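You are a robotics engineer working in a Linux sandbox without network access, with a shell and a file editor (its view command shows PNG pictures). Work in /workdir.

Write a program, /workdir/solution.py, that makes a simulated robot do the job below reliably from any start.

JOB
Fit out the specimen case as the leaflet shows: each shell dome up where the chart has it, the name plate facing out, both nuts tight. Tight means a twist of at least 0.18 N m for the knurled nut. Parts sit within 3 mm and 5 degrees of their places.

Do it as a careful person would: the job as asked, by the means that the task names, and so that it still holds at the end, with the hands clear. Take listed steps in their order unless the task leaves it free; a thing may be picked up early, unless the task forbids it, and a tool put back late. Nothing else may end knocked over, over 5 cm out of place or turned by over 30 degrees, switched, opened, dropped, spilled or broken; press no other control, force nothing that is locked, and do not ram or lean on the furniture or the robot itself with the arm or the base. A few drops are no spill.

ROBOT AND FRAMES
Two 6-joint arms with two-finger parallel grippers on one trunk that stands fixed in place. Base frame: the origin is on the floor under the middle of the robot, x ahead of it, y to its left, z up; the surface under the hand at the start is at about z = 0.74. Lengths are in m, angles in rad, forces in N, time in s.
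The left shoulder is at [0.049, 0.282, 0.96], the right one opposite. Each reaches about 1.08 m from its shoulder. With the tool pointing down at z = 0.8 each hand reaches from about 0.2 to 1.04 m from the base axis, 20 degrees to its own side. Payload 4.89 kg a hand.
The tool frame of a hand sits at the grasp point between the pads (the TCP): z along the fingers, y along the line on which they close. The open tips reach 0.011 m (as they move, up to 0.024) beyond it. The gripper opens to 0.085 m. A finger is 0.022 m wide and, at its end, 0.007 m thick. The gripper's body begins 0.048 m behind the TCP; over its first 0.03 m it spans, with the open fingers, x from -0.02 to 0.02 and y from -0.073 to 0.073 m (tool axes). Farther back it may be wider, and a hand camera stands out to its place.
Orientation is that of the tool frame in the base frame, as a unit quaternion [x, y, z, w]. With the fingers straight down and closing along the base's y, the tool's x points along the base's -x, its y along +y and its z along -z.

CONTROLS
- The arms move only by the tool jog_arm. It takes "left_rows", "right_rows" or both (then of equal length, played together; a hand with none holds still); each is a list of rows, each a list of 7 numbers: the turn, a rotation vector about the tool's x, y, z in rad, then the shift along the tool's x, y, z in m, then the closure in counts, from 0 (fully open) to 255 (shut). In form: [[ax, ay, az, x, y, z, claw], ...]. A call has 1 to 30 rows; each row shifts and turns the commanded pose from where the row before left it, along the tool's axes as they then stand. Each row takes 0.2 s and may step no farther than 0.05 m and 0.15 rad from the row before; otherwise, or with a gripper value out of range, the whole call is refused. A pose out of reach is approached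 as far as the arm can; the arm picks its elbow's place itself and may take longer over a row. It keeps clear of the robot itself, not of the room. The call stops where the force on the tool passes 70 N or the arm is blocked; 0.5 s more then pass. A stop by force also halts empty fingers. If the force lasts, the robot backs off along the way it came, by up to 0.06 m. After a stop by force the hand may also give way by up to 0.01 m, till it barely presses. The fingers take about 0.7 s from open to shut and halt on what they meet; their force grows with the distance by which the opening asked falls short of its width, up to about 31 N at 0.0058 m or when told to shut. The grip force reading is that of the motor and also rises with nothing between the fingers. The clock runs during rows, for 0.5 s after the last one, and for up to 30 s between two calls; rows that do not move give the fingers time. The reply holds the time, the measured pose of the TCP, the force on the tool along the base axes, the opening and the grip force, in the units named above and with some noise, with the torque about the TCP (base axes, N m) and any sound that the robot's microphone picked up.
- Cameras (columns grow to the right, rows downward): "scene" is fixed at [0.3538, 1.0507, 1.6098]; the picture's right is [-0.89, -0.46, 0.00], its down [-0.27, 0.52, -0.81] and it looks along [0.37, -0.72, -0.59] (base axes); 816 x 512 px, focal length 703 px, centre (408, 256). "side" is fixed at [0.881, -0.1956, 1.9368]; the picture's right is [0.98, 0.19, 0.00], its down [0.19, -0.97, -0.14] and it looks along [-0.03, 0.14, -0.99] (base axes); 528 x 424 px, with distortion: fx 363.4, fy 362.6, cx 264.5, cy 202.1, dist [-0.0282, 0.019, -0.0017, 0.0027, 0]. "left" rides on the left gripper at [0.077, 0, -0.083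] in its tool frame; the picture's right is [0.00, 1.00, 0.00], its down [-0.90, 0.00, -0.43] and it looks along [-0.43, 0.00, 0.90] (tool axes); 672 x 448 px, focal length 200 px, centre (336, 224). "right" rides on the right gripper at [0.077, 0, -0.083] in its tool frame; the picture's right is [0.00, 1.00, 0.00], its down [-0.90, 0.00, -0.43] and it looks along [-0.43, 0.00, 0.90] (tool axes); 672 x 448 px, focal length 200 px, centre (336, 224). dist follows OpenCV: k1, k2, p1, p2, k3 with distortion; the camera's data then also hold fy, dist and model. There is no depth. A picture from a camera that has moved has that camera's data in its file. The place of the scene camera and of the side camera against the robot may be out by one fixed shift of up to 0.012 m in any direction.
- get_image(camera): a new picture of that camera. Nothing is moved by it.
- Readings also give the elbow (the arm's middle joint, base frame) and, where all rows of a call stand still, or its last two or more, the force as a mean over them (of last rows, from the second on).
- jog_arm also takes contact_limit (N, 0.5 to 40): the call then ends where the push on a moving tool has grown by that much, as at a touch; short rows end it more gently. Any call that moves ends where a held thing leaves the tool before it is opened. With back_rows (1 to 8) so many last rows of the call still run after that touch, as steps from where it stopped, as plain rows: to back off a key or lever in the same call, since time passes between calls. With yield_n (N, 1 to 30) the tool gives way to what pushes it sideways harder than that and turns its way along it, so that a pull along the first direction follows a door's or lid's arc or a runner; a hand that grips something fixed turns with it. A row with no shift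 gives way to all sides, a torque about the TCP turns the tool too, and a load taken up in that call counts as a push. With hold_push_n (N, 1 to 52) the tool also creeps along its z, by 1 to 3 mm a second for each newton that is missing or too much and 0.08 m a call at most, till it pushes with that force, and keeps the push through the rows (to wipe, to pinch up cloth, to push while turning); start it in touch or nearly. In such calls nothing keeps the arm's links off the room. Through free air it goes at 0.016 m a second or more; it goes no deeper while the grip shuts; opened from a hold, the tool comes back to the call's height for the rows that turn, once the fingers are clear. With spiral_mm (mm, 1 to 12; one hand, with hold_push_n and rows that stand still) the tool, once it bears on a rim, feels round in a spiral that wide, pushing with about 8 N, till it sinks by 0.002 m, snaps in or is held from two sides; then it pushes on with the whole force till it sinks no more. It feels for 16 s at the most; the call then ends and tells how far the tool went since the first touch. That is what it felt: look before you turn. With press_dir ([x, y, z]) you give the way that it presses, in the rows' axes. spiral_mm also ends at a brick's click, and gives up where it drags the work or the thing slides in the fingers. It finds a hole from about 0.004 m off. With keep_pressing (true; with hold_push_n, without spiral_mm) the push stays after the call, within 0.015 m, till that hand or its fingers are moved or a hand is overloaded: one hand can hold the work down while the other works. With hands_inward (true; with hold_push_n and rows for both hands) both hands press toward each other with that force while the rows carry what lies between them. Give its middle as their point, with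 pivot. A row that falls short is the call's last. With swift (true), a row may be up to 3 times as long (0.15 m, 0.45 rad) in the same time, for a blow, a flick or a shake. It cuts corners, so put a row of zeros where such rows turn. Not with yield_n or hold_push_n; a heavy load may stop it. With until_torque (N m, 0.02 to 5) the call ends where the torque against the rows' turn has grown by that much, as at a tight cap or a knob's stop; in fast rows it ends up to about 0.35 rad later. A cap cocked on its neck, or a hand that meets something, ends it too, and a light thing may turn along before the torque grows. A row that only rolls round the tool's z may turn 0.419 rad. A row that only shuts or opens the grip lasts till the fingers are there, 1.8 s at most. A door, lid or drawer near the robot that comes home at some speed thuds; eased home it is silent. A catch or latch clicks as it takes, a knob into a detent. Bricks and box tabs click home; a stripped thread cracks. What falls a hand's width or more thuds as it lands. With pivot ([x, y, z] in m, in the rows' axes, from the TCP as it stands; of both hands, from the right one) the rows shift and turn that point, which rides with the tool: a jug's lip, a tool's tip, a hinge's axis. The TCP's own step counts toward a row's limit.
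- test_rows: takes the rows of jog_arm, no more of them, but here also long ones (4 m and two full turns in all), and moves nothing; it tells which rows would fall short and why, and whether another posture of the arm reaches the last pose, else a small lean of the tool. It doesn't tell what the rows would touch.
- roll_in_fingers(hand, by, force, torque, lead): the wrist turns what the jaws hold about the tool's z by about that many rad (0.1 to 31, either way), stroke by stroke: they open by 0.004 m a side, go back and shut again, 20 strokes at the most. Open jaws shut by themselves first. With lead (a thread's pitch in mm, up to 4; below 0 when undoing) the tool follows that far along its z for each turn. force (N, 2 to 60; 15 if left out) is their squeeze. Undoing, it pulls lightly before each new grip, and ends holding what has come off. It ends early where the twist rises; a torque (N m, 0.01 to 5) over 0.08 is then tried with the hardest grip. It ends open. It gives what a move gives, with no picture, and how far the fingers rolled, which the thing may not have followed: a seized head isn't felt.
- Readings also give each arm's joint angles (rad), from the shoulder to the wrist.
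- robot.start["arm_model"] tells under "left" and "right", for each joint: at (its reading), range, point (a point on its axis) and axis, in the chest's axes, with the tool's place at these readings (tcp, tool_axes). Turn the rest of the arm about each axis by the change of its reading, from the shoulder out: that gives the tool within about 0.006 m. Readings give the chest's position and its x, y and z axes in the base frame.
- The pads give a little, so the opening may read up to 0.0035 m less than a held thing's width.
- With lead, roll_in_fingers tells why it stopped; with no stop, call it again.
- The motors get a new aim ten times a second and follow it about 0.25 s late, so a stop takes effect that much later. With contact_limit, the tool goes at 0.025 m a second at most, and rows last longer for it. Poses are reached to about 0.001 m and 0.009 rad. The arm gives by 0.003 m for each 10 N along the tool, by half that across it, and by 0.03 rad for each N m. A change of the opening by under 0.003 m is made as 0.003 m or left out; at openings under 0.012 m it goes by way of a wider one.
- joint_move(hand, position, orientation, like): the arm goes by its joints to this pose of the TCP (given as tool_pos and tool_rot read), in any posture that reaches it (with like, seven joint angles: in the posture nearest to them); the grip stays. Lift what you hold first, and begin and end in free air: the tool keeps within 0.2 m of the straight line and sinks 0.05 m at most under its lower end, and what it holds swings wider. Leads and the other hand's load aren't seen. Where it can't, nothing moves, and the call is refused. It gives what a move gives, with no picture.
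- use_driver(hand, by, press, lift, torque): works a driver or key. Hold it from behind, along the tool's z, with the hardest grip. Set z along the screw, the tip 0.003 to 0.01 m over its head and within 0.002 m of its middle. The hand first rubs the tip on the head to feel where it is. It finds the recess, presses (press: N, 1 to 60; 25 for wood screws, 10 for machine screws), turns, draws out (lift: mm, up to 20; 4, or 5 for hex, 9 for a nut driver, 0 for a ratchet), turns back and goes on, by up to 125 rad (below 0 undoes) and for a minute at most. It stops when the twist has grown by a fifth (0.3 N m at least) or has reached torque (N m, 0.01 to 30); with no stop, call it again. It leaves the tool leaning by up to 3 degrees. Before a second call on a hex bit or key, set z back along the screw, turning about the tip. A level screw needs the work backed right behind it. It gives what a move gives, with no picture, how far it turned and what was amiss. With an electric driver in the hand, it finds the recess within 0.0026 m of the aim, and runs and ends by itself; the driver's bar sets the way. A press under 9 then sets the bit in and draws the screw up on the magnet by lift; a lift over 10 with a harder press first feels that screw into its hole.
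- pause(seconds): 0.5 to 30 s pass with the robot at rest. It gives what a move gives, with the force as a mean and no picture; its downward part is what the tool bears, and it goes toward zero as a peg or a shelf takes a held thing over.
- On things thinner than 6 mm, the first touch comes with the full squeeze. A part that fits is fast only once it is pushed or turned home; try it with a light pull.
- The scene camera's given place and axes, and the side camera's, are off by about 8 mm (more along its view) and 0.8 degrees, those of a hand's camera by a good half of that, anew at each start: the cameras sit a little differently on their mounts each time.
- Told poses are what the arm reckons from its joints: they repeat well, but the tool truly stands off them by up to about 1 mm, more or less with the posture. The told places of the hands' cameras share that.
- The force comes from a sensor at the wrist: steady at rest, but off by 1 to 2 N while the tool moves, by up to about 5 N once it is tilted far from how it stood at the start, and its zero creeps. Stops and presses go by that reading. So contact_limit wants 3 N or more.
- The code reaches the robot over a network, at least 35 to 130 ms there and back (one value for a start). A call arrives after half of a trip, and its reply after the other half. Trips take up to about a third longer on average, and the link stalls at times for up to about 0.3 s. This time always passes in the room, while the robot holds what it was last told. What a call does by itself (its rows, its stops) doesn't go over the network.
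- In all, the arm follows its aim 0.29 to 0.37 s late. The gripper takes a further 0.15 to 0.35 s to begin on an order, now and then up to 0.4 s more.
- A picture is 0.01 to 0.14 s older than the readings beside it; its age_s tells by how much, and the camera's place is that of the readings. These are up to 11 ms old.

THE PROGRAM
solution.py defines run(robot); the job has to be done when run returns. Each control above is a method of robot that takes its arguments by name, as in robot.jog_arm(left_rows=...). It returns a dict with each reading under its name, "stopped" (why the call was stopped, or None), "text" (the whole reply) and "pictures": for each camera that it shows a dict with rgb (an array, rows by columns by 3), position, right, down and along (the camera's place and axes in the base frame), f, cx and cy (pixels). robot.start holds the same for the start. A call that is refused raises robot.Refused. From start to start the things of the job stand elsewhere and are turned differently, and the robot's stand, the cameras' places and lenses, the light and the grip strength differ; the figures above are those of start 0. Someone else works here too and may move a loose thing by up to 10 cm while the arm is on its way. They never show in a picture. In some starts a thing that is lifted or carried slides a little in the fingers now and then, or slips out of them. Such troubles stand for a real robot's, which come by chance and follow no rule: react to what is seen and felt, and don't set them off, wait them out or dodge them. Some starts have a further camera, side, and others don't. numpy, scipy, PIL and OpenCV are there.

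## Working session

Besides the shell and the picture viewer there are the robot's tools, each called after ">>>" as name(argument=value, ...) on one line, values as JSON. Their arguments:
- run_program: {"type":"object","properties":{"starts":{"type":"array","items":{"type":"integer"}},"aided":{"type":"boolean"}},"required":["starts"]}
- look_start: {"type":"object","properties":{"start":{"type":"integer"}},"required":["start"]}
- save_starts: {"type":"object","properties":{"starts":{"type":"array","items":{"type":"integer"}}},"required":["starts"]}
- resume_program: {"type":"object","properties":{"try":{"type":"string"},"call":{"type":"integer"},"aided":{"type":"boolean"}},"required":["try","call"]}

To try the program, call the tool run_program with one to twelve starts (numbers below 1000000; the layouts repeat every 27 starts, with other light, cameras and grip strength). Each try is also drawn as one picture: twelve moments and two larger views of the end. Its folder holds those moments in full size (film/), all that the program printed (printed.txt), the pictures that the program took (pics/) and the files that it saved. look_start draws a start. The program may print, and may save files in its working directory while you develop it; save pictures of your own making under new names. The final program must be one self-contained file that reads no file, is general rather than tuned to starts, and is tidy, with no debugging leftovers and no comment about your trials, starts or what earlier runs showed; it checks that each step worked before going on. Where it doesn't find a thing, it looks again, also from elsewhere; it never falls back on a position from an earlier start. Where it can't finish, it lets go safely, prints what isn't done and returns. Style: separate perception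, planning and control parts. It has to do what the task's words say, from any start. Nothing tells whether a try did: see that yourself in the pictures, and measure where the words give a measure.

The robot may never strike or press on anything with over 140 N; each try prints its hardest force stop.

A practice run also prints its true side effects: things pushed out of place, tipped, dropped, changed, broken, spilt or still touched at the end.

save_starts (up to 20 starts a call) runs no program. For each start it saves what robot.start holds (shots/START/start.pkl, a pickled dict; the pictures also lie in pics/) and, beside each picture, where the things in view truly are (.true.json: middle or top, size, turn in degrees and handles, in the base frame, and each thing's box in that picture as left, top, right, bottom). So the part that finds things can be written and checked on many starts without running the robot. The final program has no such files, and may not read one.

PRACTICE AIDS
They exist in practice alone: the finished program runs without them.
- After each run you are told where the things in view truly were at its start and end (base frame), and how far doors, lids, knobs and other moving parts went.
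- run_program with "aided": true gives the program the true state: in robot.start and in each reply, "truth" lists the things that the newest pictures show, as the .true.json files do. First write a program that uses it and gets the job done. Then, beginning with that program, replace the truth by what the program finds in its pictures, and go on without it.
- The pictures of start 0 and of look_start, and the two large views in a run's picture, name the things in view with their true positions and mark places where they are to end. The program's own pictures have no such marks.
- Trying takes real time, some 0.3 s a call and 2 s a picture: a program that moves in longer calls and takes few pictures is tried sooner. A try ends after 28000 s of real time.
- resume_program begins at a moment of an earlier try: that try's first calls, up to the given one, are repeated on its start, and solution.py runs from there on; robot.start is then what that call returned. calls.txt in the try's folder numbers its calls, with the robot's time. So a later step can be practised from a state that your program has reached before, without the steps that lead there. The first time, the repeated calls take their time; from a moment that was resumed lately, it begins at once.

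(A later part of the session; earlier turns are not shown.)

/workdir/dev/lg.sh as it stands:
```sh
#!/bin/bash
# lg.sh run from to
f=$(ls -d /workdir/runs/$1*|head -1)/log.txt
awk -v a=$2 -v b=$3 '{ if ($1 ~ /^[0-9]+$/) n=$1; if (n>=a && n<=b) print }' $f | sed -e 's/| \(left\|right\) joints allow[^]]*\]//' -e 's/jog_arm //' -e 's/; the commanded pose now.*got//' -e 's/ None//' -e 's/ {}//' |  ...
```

```bash
cd /workdir/dev; grep -n "70 N" ../runs/035_start20[789]/log.txt | cut -c1-330; echo; ./lg.sh 035_start200 318 404 200
```

```text
../runs/035_start207/log.txt:893:628 jog_arm left 25 {} t 1197.0 [0.7615, 0.2093, 0.7778] [0.245, 0.97, 0.001, 0.002] F [-2.2, -0.9, 3.8] M [0.16, 0.0, -0.01] gap 0.0 22.8 stopped in row 2 (left hand): the force on the tool passed its limit at 70 N (the readings are from after the stop); the commanded pose is now the measured on
../runs/035_start207/log.txt:894:   #! checking the young paua: the left hand was stopped in row 2 (left hand): the force on the tool passed its limit at 70 N (the readings are from after the stop); the commanded pose is now the measured one
../runs/035_start207/log.txt:895:629 jog_arm left 1 {} t 1198.0 [0.7616, 0.2092, 0.7778] [0.245, 0.97, 0.001, 0.003] F [-0.6, -1.1, 3.1] M [0.1, -0.05, -0.02] gap 0.0 22.4 None | left joints allow a turn about the tool's z of: [2.618, -3.316] stops so far: 1, the hardest at 70 N
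../runs/035_start207/log.txt:896:630 jog_arm left 2 {} t 1199.2 [0.7613, 0.2095, 0.8284] [0.245, 0.97, 0.001, 0.002] F [-0.3, -1.1, -1.6] M [0.15, -0.02, -0.01] gap 0.0 22.0 None | left joints allow a turn about the tool's z of: [2.618, -3.316] stops so far: 1, the hardest at 70 N
../runs/035_start207/log.txt:897:631 jog_arm right 1 {} t 1200.2 [0.5616, -0.4991, 0.9805] [-0.001, 1.0, 0.0, 0.001] F [-0.1, -0.5, 0.1] M [0.03, -0.01, -0.03] gap 0.0851 0.1 None | right joints allow a turn about the tool's z of: [3.491, -2.618] stops so far: 1, the hardest at 70 N
../runs/035_start207/log.txt:898:632 jog_arm left 6 {} t 1203.3 [0.8395, 0.2093, 0.821] [0.002, 1.0, 0.001, 0.003] F [-0.4, -1.4, -0.3] M [0.16, -0.04, 0.01] gap 0.0851 0.0 None | left joints allow a turn about the tool's z of: [3.142, -2.967] stops so far: 1, the hardest at 70 N
../runs/035_start207/log.txt:901:634 jog_arm left 6 {} t 1205.9 [0.7635, 0.21, 0.7908] [0.279, 0.96, 0.002, 0.002] F [-0.6, -0.8, -0.2] M [0.1, -0.06, 0.01] gap 0.0451 0.1 None | left joints allow a turn about the tool's z of: [2.443, -3.491] stops so far: 1, the hardest at 70 N
../runs/035_start207/log.txt:902:635 jog_arm left 14 {'contact_limit': 3} t 1209.4 [0.7637, 0.2099, 0.7621] [0.278, 0.96, 0.002, 0.002] F [0.0, -1.7, 0.7] M [0.23, 0.04, 0.01] gap 0.0451 0.2 stopped in row 14 (left hand): the force on the tool changed by as much as was asked; the commanded pose now lies on the row's line, as far
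../runs/035_start207/log.txt:904:636 jog_arm left 1 {} t 1210.3 [0.7637, 0.2099, 0.7639] [0.278, 0.961, 0.003, 0.004] F [-0.1, -1.7, -0.2] M [0.23, 0.0, 0.0] gap 0.0451 0.0 None | left joints allow a turn about the tool's z of: [2.443, -3.491] stops so far: 1, the hardest at 70 N
../runs/035_start207/log.txt:905:637 jog_arm left 1 {} t 1212.3 [0.7637, 0.2099, 0.764] [0.278, 0.961, 0.003, 0.004] F [0.2, -1.8, -0.2] M [0.23, 0.05, 0.0] gap 0.0333 30.8 None | left joints allow a turn about the tool's z of: [2.443, -3.491] stops so far: 1, the hardest at 70 N
../runs/035_start207/log.txt:907:638 jog_arm left 1 {} t 1213.7 [0.7637, 0.2099, 0.7639] [0.278, 0.961, 0.003, 0.004] F [0.2, -1.9, -0.3] M [0.25, 0.04, 0.01] gap 0.0384 0.1 None | left joints allow a turn about the tool's z of: [2.443, -3.491] stops so far: 1, the hardest at 70 N
../runs/035_start207/log.txt:908:639 jog_arm left 1 {} t 1214.7 [0.7636, 0.21, 0.7677] [0.278, 0.961, 0.002, 0.002] F [-0.1, -1.5, -0.8] M [0.21, 0.0, -0.02] gap 0.0384 0.0 None | left joints allow a turn about the tool's z of: [2.443, -3.491] stops so far: 1, the hardest at 70 N
../runs/035_start207/log.txt:909:640 jog_arm left 1 {} t 1216.0 [0.7643, 0.2097, 0.7723] [0.279, 0.96, 0.003, 0.004] F [0.3, -1.9, 7.7] M [0.33, -0.09, -0.04] gap 0.0263 30.7 None | left joints allow a turn about the tool's z of: [2.443, -3.491] stops so far: 1, the hardest at 70 N
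../runs/035_start207/log.txt:911:641 jog_arm left 1 {} t 1218.1 [0.7642, 0.2099, 0.7719] [0.279, 0.96, 0.003, 0.005] F [-0.2, -1.4, -0.6] M [0.18, -0.02, 0.02] gap 0.0381 0.0 None | left joints allow a turn about the tool's z of: [2.443, -3.491] stops so far: 1, the hardest at 70 N
../runs/035_start207/log.txt:912:642 jog_arm left 1 {} t 1219.1 [0.7637, 0.2096, 0.7662] [0.279, 0.96, 0.001, 0.002] F [0.0, -1.3, -0.1] M [0.18, 0.01, 0.01] gap 0.0381 0.1 None | left joints allow a turn about the tool's z of: [2.443, -3.491] stops so far: 1, the hardest at 70 N
../runs/035_start207/log.txt:913:643 jog_arm left 1 {} t 1220.4 [0.7635, 0.2095, 0.7664] [0.279, 0.96, 0.0, 0.002] F [0.0, -1.4, 0.7] M [0.2, 0.03, 0.01] gap 0.0325 30.8 None | left joints allow a turn about the tool's z of: [2.443, -3.491] stops so far: 1, the hardest at 70 N
../runs/035_start207/log.txt:915:644 jog_arm left 1 {} t 1221.8 [0.7635, 0.2095, 0.7652] [0.279, 0.96, 0.0, 0.002] F [0.0, -1.5, -0.1] M [0.21, 0.03, 0.01] gap 0.0372 0.0 None | left joints allow a turn about the tool's z of: [2.443, -3.491] stops so far: 1, the hardest at 70 N
../runs/035_start207/log.txt:916:645 jog_arm left 1 {} t 1222.8 [0.7634, 0.2095, 0.7685] [0.279, 0.96, 0.0, 0.002] F [-0.1, -1.5, -0.4] M [0.21, 0.01, -0.01] gap 0.0372 0.1 None | left joints allow a turn about the tool's z of: [2.443, -3.491] stops so far: 1, the hardest at 70 N
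../runs/035_start207/log.txt:917:646 jog_arm left 1 {} t 1224.1 [0.7642, 0.2084, 0.7777] [0.279, 0.96, 0.0, 0.006] F [-2.6, -3.1, 15.8] M [0.02, 0.04, -0.01] gap 0.0 21.3 None | left joints allow a turn about the tool's z of: [2.443, -3.491] stops so far: 1, the hardest at 70 N
../runs/035_start207/log.txt:918:647 jog_arm left 1 {} t 1226.1 [0.7642, 0.2086, 0.7775] [0.279, 0.96, -0.001, 0.006] F [-0.4, -0.7, 0.8] M [0.11, -0.03, -0.02] gap 0.0081 0.0 None | left joints allow a turn about the tool's z of: [2.618, -3.491] stops so far: 1, the hardest at 70 N
../runs/035_start207/log.txt:920:648 jog_arm left 2 {} t 1227.3 [0.7633, 0.2103, 0.821] [0.279, 0.96, 0.0, 0.002] F [-0.6, -1.6, -0.8] M [0.21, -0.06, -0.01] gap 0.0081 0.1 None | left joints allow a turn about the tool's z of: [2.443, -3.491] stops so far: 1, the hardest at 70 N
../runs/035_start207/log.txt:921:649 jog_arm right 1 {} t 1228.2 [0.5616, -0.4992, 0.9805] [-0.001, 1.0, 0.0, 0.001] F [0.4, -0.3, 0.9] M [-0.01, 0.03, -0.01] gap 0.0851 0.1 None | right joints allow a turn about the tool's z of: [3.491, -2.618] stops so far: 1, the hardest at 70 N
../runs/035_start207/log.txt:922:650 jog_arm left 7 {} t 1230.4 [0.8407, 0.2106, 0.8213] [0.003, 1.0, 0.001, -0.001] F [-0.2, -1.1, -0.3] M [0.14, 0.0, 0.01] gap 0.0851 0.0 None | left joints allow a turn about the tool's z of: [3.142, -2.967] stops so far: 1, the hardest at 70 N
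../runs/035_start207/log.txt:925:652 jog_arm left 7 {} t 1233.2 [0.7658, 0.2123, 0.7916] [0.292, 0.956, -0.001, 0.0] F [0.6, -1.5, -0.3] M [0.19, 0.1, 0.0] gap 0.0459 0.1 None | left joints allow a turn about the tool's z of: [2.443, -3.491] stops so far: 1, the hardest at 70 N
../runs/035_start207/log.txt:926:653 jog_arm left 14 {'contact_limit': 3} t 1236.7 [0.7658, 0.2123, 0.7621] [0.296, 0.955, -0.001, 0.0] F [-0.1, -1.7, 0.1] M [0.22, 0.01, 0.01] gap 0.0459 0.2 stopped in row 14 (left hand): the force on the tool changed by as much as was asked; the commanded pose now lies on the row's line, as fa
../runs/035_start207/log.txt:928:654 jog_arm left 1 {} t 1237.7 [0.7658, 0.2124, 0.7637] [0.296, 0.955, -0.001, 0.0] F [0.0, -1.5, -0.3] M [0.2, 0.02, 0.0] gap 0.0459 0.1 None | left joints allow a turn about the tool's z of: [2.443, -3.491] stops so far: 1, the hardest at 70 N
../runs/035_start207/log.txt:929:655 jog_arm left 1 {} t 1239.9 [0.7658, 0.2124, 0.7638] [0.296, 0.955, -0.001, 0.0] F [0.6, -1.7, -0.4] M [0.23, 0.08, -0.02] gap 0.0336 30.6 None | left joints allow a turn about the tool's z of: [2.443, -3.491] stops so far: 1, the hardest at 70 N
../runs/035_start207/log.txt:931:656 jog_arm left 1 {} t 1241.7 [0.7658, 0.2124, 0.7638] [0.296, 0.955, -0.001, 0.0] F [0.0, -1.3, -0.4] M [0.17, 0.02, -0.01] gap 0.0384 0.0 None | left joints allow a turn about the tool's z of: [2.443, -3.491] stops so far: 1, the hardest at 70 N
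../runs/035_start207/log.txt:932:657 jog_arm left 1 {} t 1242.7 [0.7657, 0.2121, 0.7676] [0.296, 0.955, -0.001, 0.0] F [0.0, -1.7, -0.8] M [0.22, 0.03, -0.01] gap 0.0384 0.0 None | left joints allow a turn about the tool's z of: [2.443, -3.491] stops so far: 1, the hardest at 70 N
../runs/035_start207/log.txt:933:658 jog_arm left 1 {} t 1244.0 [0.7666, 0.2116, 0.7726] [0.296, 0.955, 0.001, 0.002] F [-0.6, -2.6, 8.6] M [0.33, -0.07, -0.04] gap 0.026 31.0 None | left joints allow a turn about the tool's z of: [2.443, -3.491] stops so far: 1, the hardest at 70 N
../runs/035_start207/log.txt:935:659 jog_arm left 1 {} t 1245.9 [0.7666, 0.2118, 0.7725] [0.297, 0.955, 0.001, 0.004] F [0.1, -1.5, -0.6] M [0.2, 0.05, -0.01] gap 0.0381 0.2 None | left joints allow a turn about the tool's z of: [2.443, -3.491] stops so far: 1, the hardest at 70 N
../runs/035_start207/log.txt:936:660 jog_arm left 1 {} t 1246.9 [0.7657, 0.2126, 0.766] [0.297, 0.955, -0.002, 0.0] F [0.2, -1.8, -0.3] M [0.24, 0.05, 0.01] gap 0.0381 0.1 None | left joints allow a turn about the tool's z of: [2.443, -3.491] stops so far: 1, the hardest at 70 N
../runs/035_start207/log.txt:937:661 jog_arm left 1 {} t 1248.3 [0.7661, 0.2119, 0.7702] [0.296, 0.955, 0.002, 0.0] F [-2.3, -2.1, 8.8] M [0.25, -0.02, -0.02] gap 0.0288 30.5 None | left joints allow a turn about the tool's z of: [2.443, -3.491] stops so far: 1, the hardest at 70 N
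../runs/035_start207/log.txt:939:662 jog_arm left 1 {} t 1250.4 [0.7663, 0.212, 0.7697] [0.296, 0.955, 0.002, 0.0] F [0.0, -1.6, -0.5] M [0.22, 0.0, 0.01] gap 0.0381 0.0 None | left joints allow a turn about the tool's z of: [2.443, -3.491] stops so far: 1, the hardest at 70 N
../runs/035_start207/log.txt:940:663 jog_arm left 1 {} t 1251.4 [0.7666, 0.212, 0.7658] [0.296, 0.955, 0.002, 0.0] F [0.0, -1.5, -0.5] M [0.2, 0.03, 0.01] gap 0.0381 0.0 None | left joints allow a turn about the tool's z of: [2.443, -3.491] stops so far: 1, the hardest at 70 N
../runs/035_start207/log.txt:941:664 jog_arm left 1 {} t 1252.7 [0.7661, 0.212, 0.7646] [0.293, 0.956, 0.0, 0.001] F [0.3, -1.5, 0.1] M [0.2, 0.06, 0.0] gap 0.0333 31.0 None | left joints allow a turn about the tool's z of: [2.443, -3.491] stops so far: 1, the hardest at 70 N
../runs/035_start207/log.txt:943:665 jog_arm left 1 {} t 1254.5 [0.7661, 0.212, 0.7646] [0.293, 0.956, 0.0, 0.001] F [0.0, -1.5, -0.3] M [0.2, 0.02, -0.01] gap 0.0381 0.2 None | left joints allow a turn about the tool's z of: [2.443, -3.491] stops so far: 1, the hardest at 70 N
../runs/035_start207/log.txt:944:666 jog_arm left 1 {} t 1255.5 [0.7662, 0.2119, 0.7689] [0.293, 0.956, 0.0, 0.001] F [0.0, -1.4, -0.6] M [0.17, 0.02, -0.01] gap 0.0381 0.0 None | left joints allow a turn about the tool's z of: [2.443, -3.491] stops so far: 1, the hardest at 70 N
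../runs/035_start207/log.txt:945:667 jog_arm left 1 {} t 1256.8 [0.7668, 0.2112, 0.7737] [0.293, 0.956, 0.0, 0.004] F [-0.9, -2.7, 8.7] M [0.17, -0.01, -0.01] gap 0.0244 31.0 None | left joints allow a turn about the tool's z of: [2.443, -3.491] stops so far: 1, the hardest at 70 N
../runs/035_start207/log.txt:947:668 jog_arm left 27 {} t 1257.9 [0.7662, 0.2122, 0.8007] [0.293, 0.956, -0.001, 0.002] F [-0.2, -1.6, -1.1] M [0.22, 0.0, -0.02] gap 0.0 23.5 stopped in row 3 (left hand): the held thing left the tool; the commanded pose is now the measured one | left joints allow a turn about the tool's z of: [2
../runs/035_start207/log.txt:949:669 jog_arm left 1 {} t 1258.9 [0.7662, 0.2122, 0.8007] [0.293, 0.956, 0.0, 0.001] F [-0.1, -1.8, -1.4] M [0.24, 0.01, -0.03] gap 0.0 23.7 None | left joints allow a turn about the tool's z of: [2.443, -3.491] stops so far: 1, the hardest at 70 N
../runs/035_start207/log.txt:950:670 jog_arm left 1 {} t 1259.9 [0.766, 0.2123, 0.8298] [0.293, 0.956, -0.001, 0.002] F [-0.1, -1.4, -1.1] M [0.19, 0.02, -0.01] gap 0.0 23.9 None | left joints allow a turn about the tool's z of: [2.443, -3.491] stops so far: 1, the hardest at 70 N
../runs/035_start207/log.txt:951:671 jog_arm right 1 {} t 1260.9 [0.5616, -0.4992, 0.9805] [-0.001, 1.0, 0.0, 0.001] F [0.6, -0.4, 0.7] M [0.02, 0.06, 0.0] gap 0.0851 0.0 None | right joints allow a turn about the tool's z of: [3.491, -2.618] stops so far: 1, the hardest at 70 N
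../runs/035_start207/log.txt:952:672 jog_arm left 7 {} t 1264.1 [0.8428, 0.2134, 0.8215] [-0.002, 1.0, 0.0, -0.002] F [0.1, -1.8, -0.3] M [0.25, 0.03, 0.0] gap 0.0848 0.0 None | left joints allow a turn about the tool's z of: [3.142, -2.967] stops so far: 1, the hardest at 70 N
../runs/035_start207/log.txt:955:674 jog_arm left 3 {} t 1266.7 [0.8458, 0.2136, 0.822] [-0.001, 1.0, 0.0, -0.002] F [-0.1, -1.4, -0.4] M [0.19, -0.01, 0.01] gap 0.0848 0.0 None | left joints allow a turn about the tool's z of: [3.142, -2.967] stops so far: 1, the hardest at 70 N
../runs/035_start207/log.txt:957:676 jog_arm left 5 {} t 1268.8 [0.8254, 0.3233, 0.8217] [-0.001, 1.0, 0.0, -0.002] F [0.2, -1.9, -0.4] M [0.25, 0.05, 0.01] gap 0.0848 0.1 None | left joints allow a turn about the tool's z of: [2.967, -2.967] stops so far: 1, the hardest at 70 N
../runs/035_start207/log.txt:959:678 jog_arm left 6 {} t 1270.9 [0.7457, 0.213, 0.8219] [-0.001, 1.0, 0.0, -0.002] F [0.1, -1.4, -0.1] M [0.19, 0.05, 0.02] gap 0.0848 0.1 None | left joints allow a turn about the tool's z of: [3.142, -2.967] stops so far: 1, the hardest at 70 N
../runs/035_start207/log.txt:961:680 jog_arm left 6 {} t 1273.0 [0.8262, 0.1034, 0.8219] [-0.001, 1.0, -0.001, 0.001] F [-0.3, -1.5, 0.0] M [0.19, -0.01, 0.0] gap 0.0848 0.2 None | left joints allow a turn about the tool's z of: [3.142, -2.793] stops so far: 1, the hardest at 70 N
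../runs/035_start207/log.txt:965:682 jog_arm left 5 {} t 1275.3 [0.8456, 0.2136, 0.822] [-0.002, 1.0, -0.002, 0.001] F [0.0, -1.8, -0.2] M [0.25, 0.02, -0.01] gap 0.0848 0.0 None | left joints allow a turn about the tool's z of: [3.142, -2.967] stops so far: 1, the hardest at 70 N
../runs/035_start207/log.txt:968:684 jog_arm left 7 {} t 1278.2 [0.7682, 0.2132, 0.7918] [0.301, 0.954, 0.0, 0.002] F [-0.4, -1.8, 0.3] M [0.23, -0.03, 0.0] gap 0.0459 0.1 None | left joints allow a turn about the tool's z of: [2.443, -3.491] stops so far: 1, the hardest at 70 N
../runs/035_start207/log.txt:969:685 jog_arm left 14 {'contact_limit': 3} t 1281.8 [0.7682, 0.2134, 0.7621] [0.3, 0.954, 0.0, 0.001] F [0.1, -1.4, 0.1] M [0.18, 0.04, 0.0] gap 0.0459 0.1 stopped in row 14 (left hand): the force on the tool changed by as much as was asked; the commanded pose now lies on the row's line, as far alo
../runs/035_start207/log.txt:971:686 jog_arm left 1 {} t 1282.7 [0.768, 0.2133, 0.7638] [0.3, 0.954, 0.0, 0.002] F [-0.5, -1.4, 0.0] M [0.18, -0.06, -0.01] gap 0.0459 0.0 None | left joints allow a turn about the tool's z of: [2.443, -3.491] stops so far: 1, the hardest at 70 N
../runs/035_start207/log.txt:972:687 jog_arm left 1 {} t 1284.9 [0.7691, 0.2138, 0.7639] [0.3, 0.954, 0.0, 0.002] F [0.1, -1.5, -0.2] M [0.19, 0.02, -0.01] gap 0.0333 30.3 None | left joints allow a turn about the tool's z of: [2.443, -3.491] stops so far: 1, the hardest at 70 N
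< truncated lines 54-835 >
...2, 0.04] gap 0.04 0.1 None | right joints allow a turn about the tool's z of: [2.618, -3.316] stops so far: 1, the hardest at 70 N
../runs/035_start209/log.txt:1053:754 jog_arm right 11 {'contact_limit': 4.0} t 1783.3 [0.7144, -0.0528, 0.8106] [-0.024, 0.997, 0.002, 0.077] F [0.6, -0.5, 0.8] M [0.09, 0.12, 0.04] gap 0.04 0.0 None | right joints allow a turn about the tool's z of: [2.618, -3.316] stops so far: 1, the hardest at 70 N
../runs/035_start209/log.txt:1054:755 jog_arm right 1 {} t 1784.6 [0.7143, -0.0524, 0.8107] [-0.023, 0.996, 0.003, 0.08] F [0.7, 1.4, 1.3] M [-0.1, 0.29, 0.04] gap 0.0228 44.5 None | right joints allow a turn about the tool's z of: [2.618, -3.316] stops so far: 1, the hardest at 70 N
../runs/035_start209/log.txt:1055:756 jog_arm right 28 {'contact_limit': 15} t 1791.0 [0.852, -0.0434, 0.8106] [-0.024, 0.997, 0.002, 0.078] F [-5.5, -1.2, 3.4] M [0.21, 0.34, 0.0] gap 0.0228 44.7 None | right joints allow a turn about the tool's z of: [2.793, -3.316] stops so far: 1, the hardest at 70 N
../runs/035_start209/log.txt:1056:757 jog_arm right 12 {'contact_limit': 15} t 1794.2 [0.9119, -0.0399, 0.8104] [-0.026, 0.997, 0.005, 0.077] F [-4.5, -0.4, 2.6] M [-0.25, 0.24, -0.18] gap 0.0228 44.7 None | right joints allow a turn about the tool's z of: [2.793, -3.142] stops so far: 1, the hardest at 70 N
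../runs/035_start209/log.txt:1057:758 jog_arm right 1 {} t 1796.0 [0.9119, -0.0399, 0.8105] [-0.026, 0.997, 0.005, 0.077] F [0.6, -0.4, 0.2] M [0.07, 0.11, 0.03] gap 0.04 0.1 None | right joints allow a turn about the tool's z of: [2.793, -3.142] stops so far: 1, the hardest at 70 N
../runs/035_start209/log.txt:1058:759 jog_arm right 1 {} t 1796.9 [0.9137, -0.0399, 0.8394] [-0.026, 0.997, 0.005, 0.078] F [0.8, -0.3, 0.5] M [0.06, 0.14, 0.03] gap 0.04 0.1 None | right joints allow a turn about the tool's z of: [2.793, -3.142] stops so far: 1, the hardest at 70 N
../runs/035_start209/log.txt:1060:760 jog_arm right 17 {} t 1801.8 [0.5596, -0.5002, 0.9787] [0.002, 1.0, 0.003, 0.001] F [0.4, -0.3, 0.2] M [0.06, 0.09, 0.0] gap 0.0848 0.1 None | right joints allow a turn about the tool's z of: [3.491, -2.618] stops so far: 1, the hardest at 70 N

318 get_image left
   # refit case False (730.3 -22.7 740.1 yaw 91.04) 0.91 374 moved 0.32
   # sight rock mussel 0.02 (696.0 -23.5 748.0 yaw 91.00) 1.17 in case (-0.2 34.3 8.0 yaw -0.04) TRUE (0.3 34.3 8.0 yaw -0.04) tilt 0
   # DONE placing the rock mussel
319 left 15 t 626.7 [0.7435, 0.4755, 0.8209] [0.001, 1.0, -0.002, -0.003] F [0.0, -0.1, 0.4] M [0.0, -0.01, 0.0] gap 0.0848 0.1 
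320 get_image left
   # sight ribbed cockle 0.02 (662.7 475.9 740.0 yaw 0.00) 1.09 in case (499.7 58.5 0.0 yaw -91.04) TRUE (499.8 59.2 0.0 yaw 131.96) tilt 0
321 left 5 t 628.6 [0.663, 0.4753, 0.7918] [0.001, 1.0, -0.002, -0.002] F [-0.1, 0.4, 0.4] M [-0.07, -0.03, 0.01] gap 0.0448 0.0 
322 left 14 {'contact_limit': 3} t 632.0 [0.6632, 0.4753, 0.7628] [0.001, 1.0, -0.001, -0.002] F [-0.3, 0.1, 1.0] M [-0.03, -0.04, 0.01] gap 0.0448 0.0 stopped in row 14 (left hand): the force on the 
   # down width 33.00 opening 45.00 room 6.00 high 1.16 yaw -0.00
323 left 1 t 633.0 [0.6632, 0.4755, 0.7636] [0.001, 1.0, -0.002, -0.002] F [0.1, 0.3, 0.2] M [-0.04, 0.0, 0.01] gap 0.0448 0.1 
324 left 1 t 634.3 [0.6631, 0.4756, 0.7643] [0.001, 1.0, -0.001, -0.002] F [0.1, 0.8, 1.5] M [0.0, 0.0, 0.01] gap 0.0324 31.4 
   # gap 32.40
325 left 28 t 636.0 [0.7022, 0.427, 0.7966] [0.079, 0.997, 0.001, -0.002] F [-0.2, 0.3, 0.2] M [-0.07, -0.04, 0.01] gap 0.0 24.8 stopped in row 6 (left hand): the held thing left the tool; the command
   #! placing the ribbed cockle: the left hand was stopped in row 6 (left hand): the held thing left the tool; the commanded pose is now the measured one
326 left 1 t 637.0 [0.7023, 0.4268, 0.7965] [0.079, 0.997, 0.0, -0.002] F [-0.2, 0.6, 0.2] M [-0.09, -0.03, 0.01] gap 0.0 24.4 
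327 left 1 t 637.9 [0.7024, 0.4271, 0.8305] [0.079, 0.997, 0.0, -0.001] F [-0.3, 0.6, -0.3] M [-0.1, -0.05, 0.0] gap 0.0 24.6 
328 right 1 t 638.8 [0.5594, -0.4996, 0.9789] [-0.001, 1.0, 0.0, 0.001] F [-0.4, 0.2, 1.0] M [-0.03, -0.05, 0.02] gap 0.0852 0.2 
329 left 4 t 641.5 [0.7787, 0.427, 0.8216] [-0.001, 1.0, 0.0, -0.002] F [-0.1, 0.3, 0.2] M [-0.05, -0.02, 0.02] gap 0.0848 0.0 
330 get_image left
   # sight ribbed cockle 0.02 (666.5 465.8 750.4 yaw 0.00) 0.69 in case (489.5 54.9 10.4 yaw -91.04) TRUE (492.8 57.3 0.0 yaw 120.96) tilt 0
331 left 4 t 643.2 [0.7434, 0.466, 0.8221] [-0.001, 1.0, 0.0, -0.001] F [0.2, 0.3, 0.4] M [-0.05, 0.01, 0.01] gap 0.0848 0.2 
332 get_image left
   # sight ribbed cockle 0.02 (664.8 468.5 740.0 yaw 0.00) 1.10 in case (492.2 56.6 0.0 yaw -91.04) TRUE (492.8 57.3 0.0 yaw 120.96) tilt 0
333 left 3 t 644.8 [0.7416, 0.4686, 0.8218] [-0.001, 1.0, 0.0, -0.002] F [-0.2, 0.1, 0.4] M [-0.02, -0.04, 0.01] gap 0.0848 0.0 
334 get_image left
335 left 5 t 646.6 [0.721, 0.5784, 0.8222] [-0.001, 1.0, 0.0, -0.002] F [0.2, 0.4, 0.4] M [-0.07, 0.02, 0.02] gap 0.0848 0.1 
336 get_image left
337 left 6 t 648.6 [0.6417, 0.4681, 0.8224] [-0.001, 1.0, 0.001, -0.001] F [0.1, 0.5, 0.4] M [-0.08, 0.01, 0.03] gap 0.0848 0.0 
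338 get_image left
339 left 6 t 650.7 [0.7216, 0.358, 0.8219] [-0.001, 1.0, 0.0, -0.002] F [-0.4, 0.5, 0.3] M [-0.08, -0.05, 0.01] gap 0.0848 0.1 
340 get_image left
   # INSPECTED ribbed cockle 340 (664.8 468.5 740.0 yaw 0.00)
   # attitude ribbed cockle (663.4 467.7 756.1 yaw -12.00) tilt 160.00 TRUE (492.8 57.3 0.0 yaw 120.96) tilt 0
341 left 8 t 653.3 [0.652, 0.4677, 0.8028] [-0.001, 0.925, 0.002, 0.381] F [0.8, 2.5, 0.4] M [-0.29, 0.18, -0.26] gap 0.0424 0.1 
342 left 15 {'contact_limit': 3} t 657.0 [0.6519, 0.4673, 0.7657] [-0.001, 0.925, 0.001, 0.38] F [1.1, 2.9, 0.4] M [-0.34, 0.19, -0.31] gap 0.0424 0.0 
343 left 1 t 657.9 [0.6523, 0.4676, 0.7669] [-0.001, 0.925, 0.001, 0.38] F [1.1, 3.0, 0.3] M [-0.35, 0.18, -0.32] gap 0.0424 0.1 
344 left 1 t 659.4 [0.6518, 0.4676, 0.7678] [-0.001, 0.925, 0.0, 0.381] F [0.7, 2.9, 2.7] M [-0.34, 0.18, -0.31] gap 0.0296 31.5 
345 left 28 t 665.7 [0.8112, 0.5032, 0.8144] [-0.591, 0.807, 0.002, -0.002] F [-0.1, 0.3, 0.2] M [-0.06, -0.05, 0.0] gap 0.0296 32.1 
346 left 20 t 670.4 [0.8503, 0.5126, 0.802] [0.573, -0.572, 0.415, 0.416] F [-2.5, 3.5, -0.3] M [-0.17, -0.09, 0.32] gap 0.0296 31.5 
347 left 4 {'contact_limit': 8} t 671.9 [0.8502, 0.5125, 0.786] [0.573, -0.572, 0.414, 0.416] F [-2.1, 3.5, -0.3] M [-0.17, -0.09, 0.29] gap 0.0296 31.6 
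348 left 12 {'contact_limit': 3} t 673.6 [0.8501, 0.5128, 0.7788] [0.573, -0.572, 0.414, 0.416] F [-2.2, 3.4, -0.7] M [-0.22, -0.07, 0.27] gap 0.0296 31.7 stopped in row 5 (left hand): the force on th
   # laid 21.21 29.60
349 left 1 t 675.1 [0.8501, 0.5128, 0.7788] [0.573, -0.572, 0.414, 0.416] F [-2.1, 3.3, -0.5] M [-0.21, -0.07, 0.28] gap 0.0492 0.2 
350 left 21 t 680.0 [0.8501, 0.5121, 0.8297] [0.708, -0.706, -0.001, 0.002] F [0.0, 0.6, -0.1] M [-0.08, -0.01, 0.01] gap 0.0492 0.1 
351 left 14 t 684.1 [0.9265, 0.4826, 0.8209] [0.0, 1.0, 0.001, -0.002] F [-0.1, 0.2, 0.5] M [-0.02, -0.04, 0.01] gap 0.0852 0.1 
352 get_image left
   # sight ribbed cockle 0.02 (846.7 507.2 750.4 yaw 0.00) 1.18 in case (527.7 -126.1 10.4 yaw -91.04) TRUE (528.5 -124.3 -5.0 yaw 23.96) tilt 170
353 left 3 t 686.5 [0.9245, 0.5073, 0.821] [-0.001, 1.0, 0.0, -0.001] F [-0.2, 0.7, 0.4] M [-0.11, -0.04, 0.02] gap 0.0852 0.0 
354 get_image left
   # sight ribbed cockle 0.02 (847.0 507.1 750.4 yaw 0.00) 1.20 in case (527.6 -126.4 10.4 yaw -91.04) TRUE (528.5 -124.3 -5.0 yaw 23.96) tilt 170
355 left 3 t 688.0 [0.9238, 0.5069, 0.8221] [-0.001, 1.0, 0.0, -0.001] F [0.0, 0.2, 0.5] M [-0.04, -0.01, 0.01] gap 0.0852 0.0 
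356 get_image left
357 left 5 t 690.0 [0.9039, 0.6166, 0.8218] [-0.001, 1.0, 0.0, -0.001] F [-0.4, 0.6, 0.3] M [-0.1, -0.05, 0.03] gap 0.0852 0.1 
358 get_image left
359 left 6 t 692.2 [0.824, 0.5068, 0.8222] [-0.001, 1.0, 0.0, -0.001] F [-0.3, 0.2, 0.1] M [-0.04, -0.07, 0.01] gap 0.0852 0.0 
360 get_image left
361 left 6 t 694.3 [0.904, 0.3967, 0.8215] [-0.001, 1.0, 0.002, -0.003] F [-0.3, 0.4, 0.3] M [-0.05, -0.05, 0.03] gap 0.0852 0.1 
362 get_image left
   # INSPECTED ribbed cockle 362 (847.0 507.1 740.0 yaw 0.00)
   # attitude ribbed cockle (859.1 501.3 756.3 yaw 60.00) tilt 130.00 TRUE (528.5 -124.3 -5.0 yaw 23.96) tilt 170
363 left 17 t 699.4 [0.8564, 0.492, 0.8026] [-0.576, 0.751, 0.202, 0.254] F [-0.7, 3.3, 0.8] M [-0.47, -0.04, -0.14] gap 0.0428 0.0 
364 left 15 {'contact_limit': 3} t 702.1 [0.8566, 0.4928, 0.7855] [-0.576, 0.749, 0.202, 0.259] F [-0.4, 3.4, 0.7] M [-0.47, -0.01, -0.11] gap 0.0432 0.0 stopped in row 10 (left hand): the force on th
   #! placing the ribbed cockle: the hand met something beside the ribbed cockle
365 left 2 t 703.2 [0.8562, 0.493, 0.8298] [-0.576, 0.749, 0.201, 0.258] F [-0.3, 3.0, -0.1] M [-0.36, -0.01, -0.1] gap 0.0432 0.2 
366 right 1 t 704.1 [0.5596, -0.4995, 0.979] [-0.001, 1.0, 0.0, 0.001] F [-0.4, 0.3, 1.1] M [-0.02, -0.05, -0.02] gap 0.0852 0.0 
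367 left 17 t 708.8 [0.8784, 0.4484, 0.8217] [0.001, 1.0, 0.0, 0.002] F [-0.2, 0.5, 0.5] M [-0.08, -0.03, 0.01] gap 0.0852 0.0 
368 get_image left
   # sight sea urchin 0.02 (795.6 447.6 740.0 yaw 0.00) 0.69 in case (469.0 -73.8 0.0 yaw -91.04) TRUE (469.4 -73.3 0.0 yaw -146.04) tilt 0
369 left 5 t 710.9 [0.7947, 0.4481, 0.7906] [0.0, 1.0, 0.0, 0.002] F [-0.1, 0.6, 0.2] M [-0.08, -0.03, 0.02] gap 0.048 0.0 
370 left 14 {'contact_limit': 3} t 714.4 [0.7948, 0.448, 0.7623] [0.0, 1.0, 0.0, 0.002] F [-0.4, 0.3, 1.3] M [-0.07, -0.02, 0.02] gap 0.048 0.0 stopped in row 14 (left hand): the force on the tool cha
   # down width 36.00 opening 48.00 room 6.00 high 1.32 yaw -0.00
371 left 1 t 715.3 [0.7947, 0.4482, 0.7638] [0.0, 1.0, 0.0, 0.002] F [-0.2, 0.4, 0.4] M [-0.07, -0.03, 0.0] gap 0.048 0.1 
372 left 1 t 716.6 [0.7947, 0.4482, 0.7642] [0.0, 1.0, 0.0, 0.002] F [-0.1, 0.5, 0.3] M [-0.07, -0.02, 0.01] gap 0.0348 31.6 
   # gap 34.80
373 left 28 t 722.9 [0.7508, 0.1081, 0.8246] [0.404, 0.915, 0.0, 0.001] F [0.2, 0.3, -0.1] M [-0.04, 0.01, 0.02] gap 0.0348 31.7 
374 left 3 t 724.2 [0.6925, 0.1064, 0.8262] [0.404, 0.915, 0.0, 0.001] F [0.2, 0.4, 0.1] M [-0.05, 0.02, 0.01] gap 0.0348 32.2 
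375 left 4 {'contact_limit': 8} t 725.7 [0.6923, 0.1066, 0.8102] [0.404, 0.915, 0.0, 0.001] F [0.0, 0.5, 0.6] M [-0.07, -0.01, 0.02] gap 0.0348 31.7 
376 get_image left
   # refit case False (731.4 -22.4 738.3 yaw 91.23) 0.93 110 moved 1.09
377 left 1 t 726.8 [0.6934, 0.107, 0.8062] [0.404, 0.915, 0.0, 0.001] F [-0.3, 0.3, 0.5] M [-0.04, -0.06, 0.02] gap 0.0348 31.5 
378 left 16 {'contact_limit': 3} t 730.7 [0.6936, 0.1069, 0.772] [0.404, 0.915, 0.0, 0.001] F [-0.5, 0.5, 1.0] M [-0.08, -0.04, 0.02] gap 0.0348 31.9 stopped in row 16 (left hand): the force on the to
   # put 3.96 34.80
379 left 1 t 732.4 [0.6936, 0.107, 0.772] [0.404, 0.915, 0.0, 0.001] F [-0.2, 0.4, 0.7] M [-0.07, -0.04, 0.02] gap 0.0388 0.1 
380 left 4 t 733.9 [0.6931, 0.1069, 0.8075] [0.404, 0.915, 0.0, 0.001] F [-0.1, 0.5, 0.0] M [-0.09, -0.04, 0.01] gap 0.0388 0.0 
381 left 8 t 736.2 [0.7717, 0.1062, 0.822] [0.001, 1.0, 0.0, -0.001] F [-0.2, 0.1, 0.2] M [-0.02, -0.04, 0.01] gap 0.0852 0.1 
382 get_image left
   # refit case False (730.5 -22.5 739.8 yaw 91.03) 0.87 273 moved 0.85
   # sight sea urchin 0.02 (694.2 106.4 748.0 yaw 0.00) 1.01 in case (129.5 34.0 8.0 yaw -91.03) TRUE (130.1 34.2 8.0 yaw 165.97) tilt 0
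   # DONE placing the sea urchin
383 left 14 t 740.0 [0.5596, 0.4989, 0.9814] [-0.003, 1.0, 0.0, -0.001] F [-0.2, 0.3, -0.1] M [-0.05, -0.04, 0.0] gap 0.0852 0.0 
384 right 21 t 745.2 [0.729, 0.1958, 0.8213] [-0.001, 1.0, 0.0, 0.002] F [0.0, 0.4, 1.5] M [-0.04, 0.02, -0.02] gap 0.0852 0.1 
385 get_image right
   # sight spotted cowrie 0.02 (666.8 205.6 740.0 yaw 14.00) 0.75 in case (229.2 59.6 0.0 yaw -77.03) TRUE (228.6 59.4 0.0 yaw 101.97) tilt 0
386 right 4 t 747.9 [0.6662, 0.2053, 0.7913] [-0.123, 0.992, 0.0, 0.0] F [0.4, 0.2, 0.3] M [0.0, 0.06, 0.0] gap 0.0392 0.0 
387 right 14 {'contact_limit': 3} t 751.3 [0.6663, 0.2052, 0.7622] [-0.123, 0.992, 0.0, 0.0] F [0.2, -0.1, 1.2] M [0.02, 0.02, -0.01] gap 0.0392 0.2 stopped in row 14 (right hand): the force on the to
   # down width 27.00 opening 39.00 room 6.00 high -0.01 yaw 14.00
388 right 1 t 752.2 [0.6662, 0.2053, 0.7633] [-0.123, 0.992, 0.0, 0.0] F [-0.5, -0.1, 0.7] M [0.04, -0.07, -0.01] gap 0.0392 0.0 
389 right 1 t 753.5 [0.6663, 0.2053, 0.7636] [-0.123, 0.992, 0.0, 0.0] F [-0.2, 0.2, 1.0] M [-0.01, 0.01, -0.01] gap 0.0264 32.2 
   # gap 26.40
390 right 28 t 759.8 [0.8668, -0.0037, 0.8038] [-0.012, 1.0, -0.001, 0.0] F [0.1, -0.5, 0.1] M [0.09, 0.05, -0.03] gap 0.0264 31.8 
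391 right 16 t 763.7 [0.7673, -0.1517, 0.8263] [-0.012, 1.0, -0.001, 0.0] F [0.6, 0.2, 0.4] M [0.01, 0.1, -0.02] gap 0.0264 32.0 
392 right 4 {'contact_limit': 8} t 765.2 [0.7675, -0.1515, 0.8101] [-0.012, 1.0, -0.001, 0.001] F [0.0, 0.2, 0.1] M [-0.01, 0.03, 0.0] gap 0.0264 31.7 
393 get_image right
   # refit case False (730.3 -22.4 739.7 yaw 91.01) 0.92 228 moved 0.27
394 right 1 t 766.3 [0.7679, -0.1516, 0.806] [-0.012, 1.0, -0.001, 0.001] F [-0.1, 0.1, 0.7] M [0.0, 0.0, -0.01] gap 0.0264 31.6 
395 right 16 {'contact_limit': 3} t 770.3 [0.7675, -0.1517, 0.7717] [-0.012, 1.0, -0.001, 0.001] F [-0.2, -0.1, 1.8] M [0.04, -0.02, -0.02] gap 0.0264 32.1 stopped in row 16 (right hand): the force on
   # put 4.10 26.40
396 right 1 t 772.0 [0.7675, -0.1517, 0.7717] [-0.012, 1.0, -0.001, 0.001] F [-0.3, -0.5, 1.5] M [0.1, -0.02, -0.02] gap 0.0304 0.0 
397 right 4 t 773.5 [0.767, -0.1518, 0.8071] [-0.012, 1.0, -0.001, 0.001] F [0.5, 0.0, 0.3] M [-0.01, 0.08, -0.02] gap 0.0304 0.0 
398 right 4 t 775.0 [0.845, -0.1513, 0.8216] [-0.003, 1.0, -0.001, 0.002] F [-0.2, 0.5, 1.0] M [-0.04, -0.03, 0.0] gap 0.0848 0.1 
399 get_image right
   # refit case False (730.6 -22.7 739.0 yaw 90.97) 0.94 154 moved 0.47
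   # sight spotted cowrie 0.02 (768.1 -152.1 748.0 yaw 2.00) 1.04 in case (-130.0 -35.3 8.0 yaw -88.97) TRUE (-129.9 -35.2 8.0 yaw 89.03) tilt 0
   # DONE placing the spotted cowrie
400 right 14 t 779.1 [0.5591, -0.5, 0.9794] [-0.003, 1.0, 0.0, 0.003] F [0.6, 0.2, 0.2] M [0.02, 0.09, -0.02] gap 0.0848 0.1 
401 left 19 t 783.6 [1.0377, 0.0591, 0.8496] [-0.003, 0.935, 0.003, 0.356] F [1.3, 2.6, 0.0] M [-0.3, 0.18, -0.28] gap 0.0852 0.0 
402 get_image left
   # sight turban snail 0.02 (1020.8 -18.8 740.0 yaw 0.00) 0.18 in case (-1.0 -290.2 0.0 yaw -90.97) TRUE (506.2 -151.0 0.0 yaw 49.03) tilt 0
   # sight turban snail 0.11 (1139.2 -49.2 740.0 yaw 0.00) 0.44 in case (-33.4 -408.1 0.0 yaw -90.97) TRUE (506.2 -151.0 0.0 yaw 49.03) tilt 0
   #! placing the turban snail: the turban snail is not where it was
403 left 1 t 784.9 [1.038, 0.0596, 0.8504] [-0.003, 0.934, 0.003, 0.357] F [1.0, 2.3, -0.2] M [-0.28, 0.13, -0.27] gap 0.0852 0.0 
404 right 1 t 785.8 [0.5593, -0.4999, 0.9794] [-0.003, 1.0, -0.001, 0.003] F [-0.1, 0.0, 0.8] M [0.03, 0.01, -0.01] gap 0.0848 0.1 
```

```bash
cd /workdir/dev; grep -h "# found" ../runs/035_start200/log.txt | cut -c1-420 | head -4; grep -n -B12 -m1 "# found" ../runs/035_start200/log.txt | grep get_image | cut -c1-60; cat fx4.py; cat fx.py | head -30; sed -n 1,140p src/c_see.py
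```

```text
   # found False fan scallop (960.0 328.0 740.0 yaw 0.00) young paua (1036.0 224.0 740.0 yaw 0.00) rock mussel (644.0 318.0 740.0 yaw 0.00) ribbed cockle (666.0 476.0 740.0 yaw 0.00) sea urchin (802.0 448.0 740.0 yaw 0.00) spotted cowrie (672.0 212.0 740.0 yaw 0.00) turban snail (1038.0 28.0 740.0 yaw 0.00) violet snail (736.0 272.0 740.0 yaw 0.00) cushion star (834.0 240.0 740.0 yaw 0.00) wedge clam (882.0 322.0 740
   # found True ribbed cockle (844.0 516.0 740.0 yaw 0.00) turban snail (1036.0 34.0 740.0 yaw 0.00) violet snail (736.0 268.0 740.0 yaw 0.00) cushion star (836.0 236.0 740.0 yaw 0.00) wedge clam (882.0 318.0 740.0 yaw 0.00)
   # found True ribbed cockle (844.0 518.0 740.0 yaw 0.00) turban snail (1036.0 36.0 740.0 yaw 0.00)
   # found True ribbed cockle (846.0 518.0 740.0 yaw 0.00)
248-186 get_image left
250-188 get_image left
252-190 get_image left
from fx import *
ims=[]
for run,sh,ns,p,T in samples(sys.argv[1] if len(sys.argv)>1 else '033'):
    vs=[WV(run,n) for n in ns];t=time.time()
    pose=shell_attitude(vs,sh,p);tilt=np.arccos(np.clip(pose[2,2],-1,1))/DEG
    print(run[-2:],sh.name,'true',T and T['tilt'],'est %.0f'%tilt,ps(pose),T and T['centre'],'%.1fs'%(time.time()-t))
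    if tilt>0 or T and T['tilt']>0:
        for v in vs:
            im=crop(v,p,40,2.4);u=v.project(np.r_[p[:2,3],TABLE+.008])
            q=(u-v.project(apply(pose,sh.dome())))*2.4+96
            cv2.polylines(im,[cv2.convexHull(q.astype(np.int32))],True,(0,0,255),1);cv2.polylines(im,[q[:30].astype(np.int32)],True,(0,255,255),1);ims.append(im)
sheet(ims,8)
from dr import *
def samples(pat='033'):
    out=[]
    for run in sorted(glob.glob(f'/workdir/runs/{pat}*')):
        looks=[]
        for l in open(run+'/log.txt'):
            m=re.match(r'(\d+) get_image left',l)
            if m: looks.append(int(m[1]))
            m=re.match(r'\s+# INSPECTED (\w+ \w+) (\d+) \((\S+) (\S+) (\S+) yaw (\S+)\)',l)
            if m:
                v=WV(run,looks[-1]);T=[t for t in v.truth if t['name']==m[1]]
                out.append((run,SHELLS[m[1]],looks[-4:],flat(float(m[3])/1e3,float(m[4])/1e3,float(m[6])*DEG,TABLE),T[0] if T else None))
    return out
def crop(v,p,half=40,sc=3):
    u=v.project(np.r_[p[:2,3],TABLE+.008])
    im=cv2.getRectSubPix(v.rgb[:,:,::-1].astype(np.uint8),(2*half,2*half),(float(u[0]),float(u[1])))[::-1,::-1]
    return cv2.resize(np.ascontiguousarray(im),None,fx=sc,fy=sc,interpolation=cv2.INTER_CUBIC)
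if __name__=='__main__':
    ims=[]
    for run,sh,ns,p,T in samples():
        if T and T['tilt']==0: continue
        for n in ns:
            im=crop(WV(run,n),p,40,2.4);cv2.putText(im,f"{run[-1]} {sh.name[-6:]} {T and T['tilt']}",(3,14),0,.5,(0,0,255),1);ims.append(im)
    sheet(ims,8)
# ======================================================================================
# Perception
# ======================================================================================

CAMERA_AXES = np.array([[0, 1, 0], [-0.9026, 0, -0.4304], [-0.4304, 0, 0.9026]]).T
CAMERA_MOUNT = rigid(Rotation.from_matrix(CAMERA_AXES).as_matrix(), (0.0769, 0, -0.0832))

FINGER_HALF_WIDTH = 11 * MM

# Standard deviations that tell a fit what may change: three shifts, then three turns.
ON_TABLE = np.array([0.02, 0.02, 0, 0, 0, 0.1])
MOUNT_ERROR = np.array([0.005, 0.005, 0.005, 0.012, 0.012, 0.012])


def tip_reach(gap):
    """How far the fingertips stand beyond the TCP at an opening."""
    return np.interp(gap / MM, (0, 18, 28, 45, 65, 85), (23.7, 24.1, 23.3, 21.7, 17.4, 10.5)) * MM


class Camera:
    """A hand camera: its pose in the tool frame, which calibration corrects."""

    def __init__(self):
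        self.mount = CAMERA_MOUNT.copy()


class View:
    """One picture of a hand camera, with the pose of the tool that took it."""

    def __init__(self, picture, camera, tcp, gap):
        axes = Rotation.from_matrix(np.array([picture[k] for k in ("right", "down", "along")]).T)
        self.tool = rigid(axes.as_matrix() @ CAMERA_MOUNT[:3, :3].T, tcp)
        self.camera = camera
        self.rgb = np.asarray(picture["rgb"], np.float32)
        self.focal, self.centre = picture["f"], np.array([picture["cx"], picture["cy"]])
        self.clear = self._clear_of_gripper(gap)

    @property
    def pose(self):
        return self.tool @ self.camera.mount

    def project(self, points, pose=None):
        local = apply(inverse(self.pose if pose is None else pose), points)
        return local[..., :2] / np.maximum(local[..., 2:], 1e-3) * self.focal + self.centre

    def sees(self, pixels):
        size = np.array(self.clear.shape[::-1]) - 1
        column, row = np.moveaxis(np.clip(np.round(pixels), 0, size).astype(int), -1, 0)
        return self.clear[row, column]

    def sample(self, pixels, image=None):
        pixels = np.clip(pixels, -9, 9999).astype(np.float32)
        return cv2.remap(self.rgb if image is None else image, pixels[..., 0], pixels[..., 1],
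                         cv2.INTER_CUBIC, borderMode=cv2.BORDER_REPLICATE)

    def _clear_of_gripper(self, gap):
        """The pixels that show the room, rather than the fingers, their links or the gripper's body."""
        inner, tip = gap / MM / 2, tip_reach(gap) / MM
        finger = [(x, inner + y, tip - z) for x in (-11, 11) for y, z in ((-1, 0), (9, 0), (15, 18), (15, 40), (-1, 40))]
        links = [(14, y, z) for y, z in ((inner, tip - 45), (inner + 28, tip - 45), (73, -63), (73, -90), (0, -90))]
        body = [(14, y, z) for y in (0, 40) for z in (-52, -90)]
        hidden = np.zeros(self.rgb.shape[:2], np.uint8)
        for corners, side in product((finger, links, body), (1, -1)):
            pixels = self.project(np.array(corners) * (MM, side * MM, MM), self.camera.mount)
            cv2.fillConvexPoly(hidden, cv2.convexHull(pixels.astype(np.int32)), 1)
        clear = cv2.dilate(hidden, np.ones((9, 9))) == 0
        clear[:4], clear[-4:], clear[:, :4], clear[:, -4:] = False, False, False, False
        return clear

    def table_colour(self):
        """The commonest colour on the table, as logarithms."""
        grid = Grid((0.62, -0.62), (1.02, 0.62), 8 * MM)
        pixels = self.project(grid.points(TABLE))
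        colours = np.log(np.maximum(self.sample(pixels)[self.sees(pixels)], 0) + 8)
        colour = np.median(colours, axis=0)
        for _ in range(3):
            tint = colours - colour
            off = np.ptp(tint, axis=1) + 0.3 * abs(tint.mean(axis=1))
            colour = np.median(colours[off <= np.quantile(off, 0.4)], axis=0)
        return colour


class Grid:
    """A level raster: rows run along y and columns along x."""

    def __init__(self, low, high, step):
        self.low, self.step = np.array(low, float), step
        self.xs, self.ys = (np.arange(a, b, step) for a, b in zip(low, high))

    @classmethod
    def around(cls, pose, half, step):
        return cls(pose[:2, 3] - half, pose[:2, 3] + half + step / 2, step)

    def points(self, z):
        x, y = np.meshgrid(self.xs, self.ys)
        return np.dstack([x, y, np.full_like(x, z)])

    def place(self, row, column):
        return self.low + self.step * np.array([column, row])


def top_down(view, grid, z):
    """The picture laid on a level plane: colours as logarithms against the table's, and where it is valid."""
    pixels = view.project(grid.points(z))
    colours = np.log(np.maximum(view.sample(pixels), 0) + 8) - view.table_colour()
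    return colours.astype(np.float32), view.sees(pixels)


def redness(colours):
    return colours[..., 0] - colours[..., 1]


def yellowness(colours):
    return (colours[..., 0] + colours[..., 1]) / 2 - colours[..., 2]


def edge_field(colours, valid):
    """Edges as complex numbers: twice their direction as the angle, and a strength that saturates."""
    smooth = cv2.GaussianBlur(colours, (0, 0), 0.7)
    slope = cv2.Sobel(smooth, -1, 1, 0) + 1j * cv2.Sobel(smooth, -1, 0, 1)
    doubled = -(slope ** 2).sum(axis=2)
    return doubled / (abs(doubled) + 0.25) * ndimage.binary_erosion(valid, iterations=2)


# ---- Finding things roughly: a pattern of edges and colour is slid over the top-down picture.


@dataclass
class Pattern:
    height: float
    edges: list
    tint: object
    tinted: list
    plain: list
    tint_weight: float = 0.5
    emphasis: np.ndarray = field(default_factory=lambda: np.eye(3))


def box_points(x0, x1, y0, y1):
    x, y = np.meshgrid(np.arange(x0, x1 + 0.1, 2.0), np.arange(y0, y1 + 0.1, 2.0))
```

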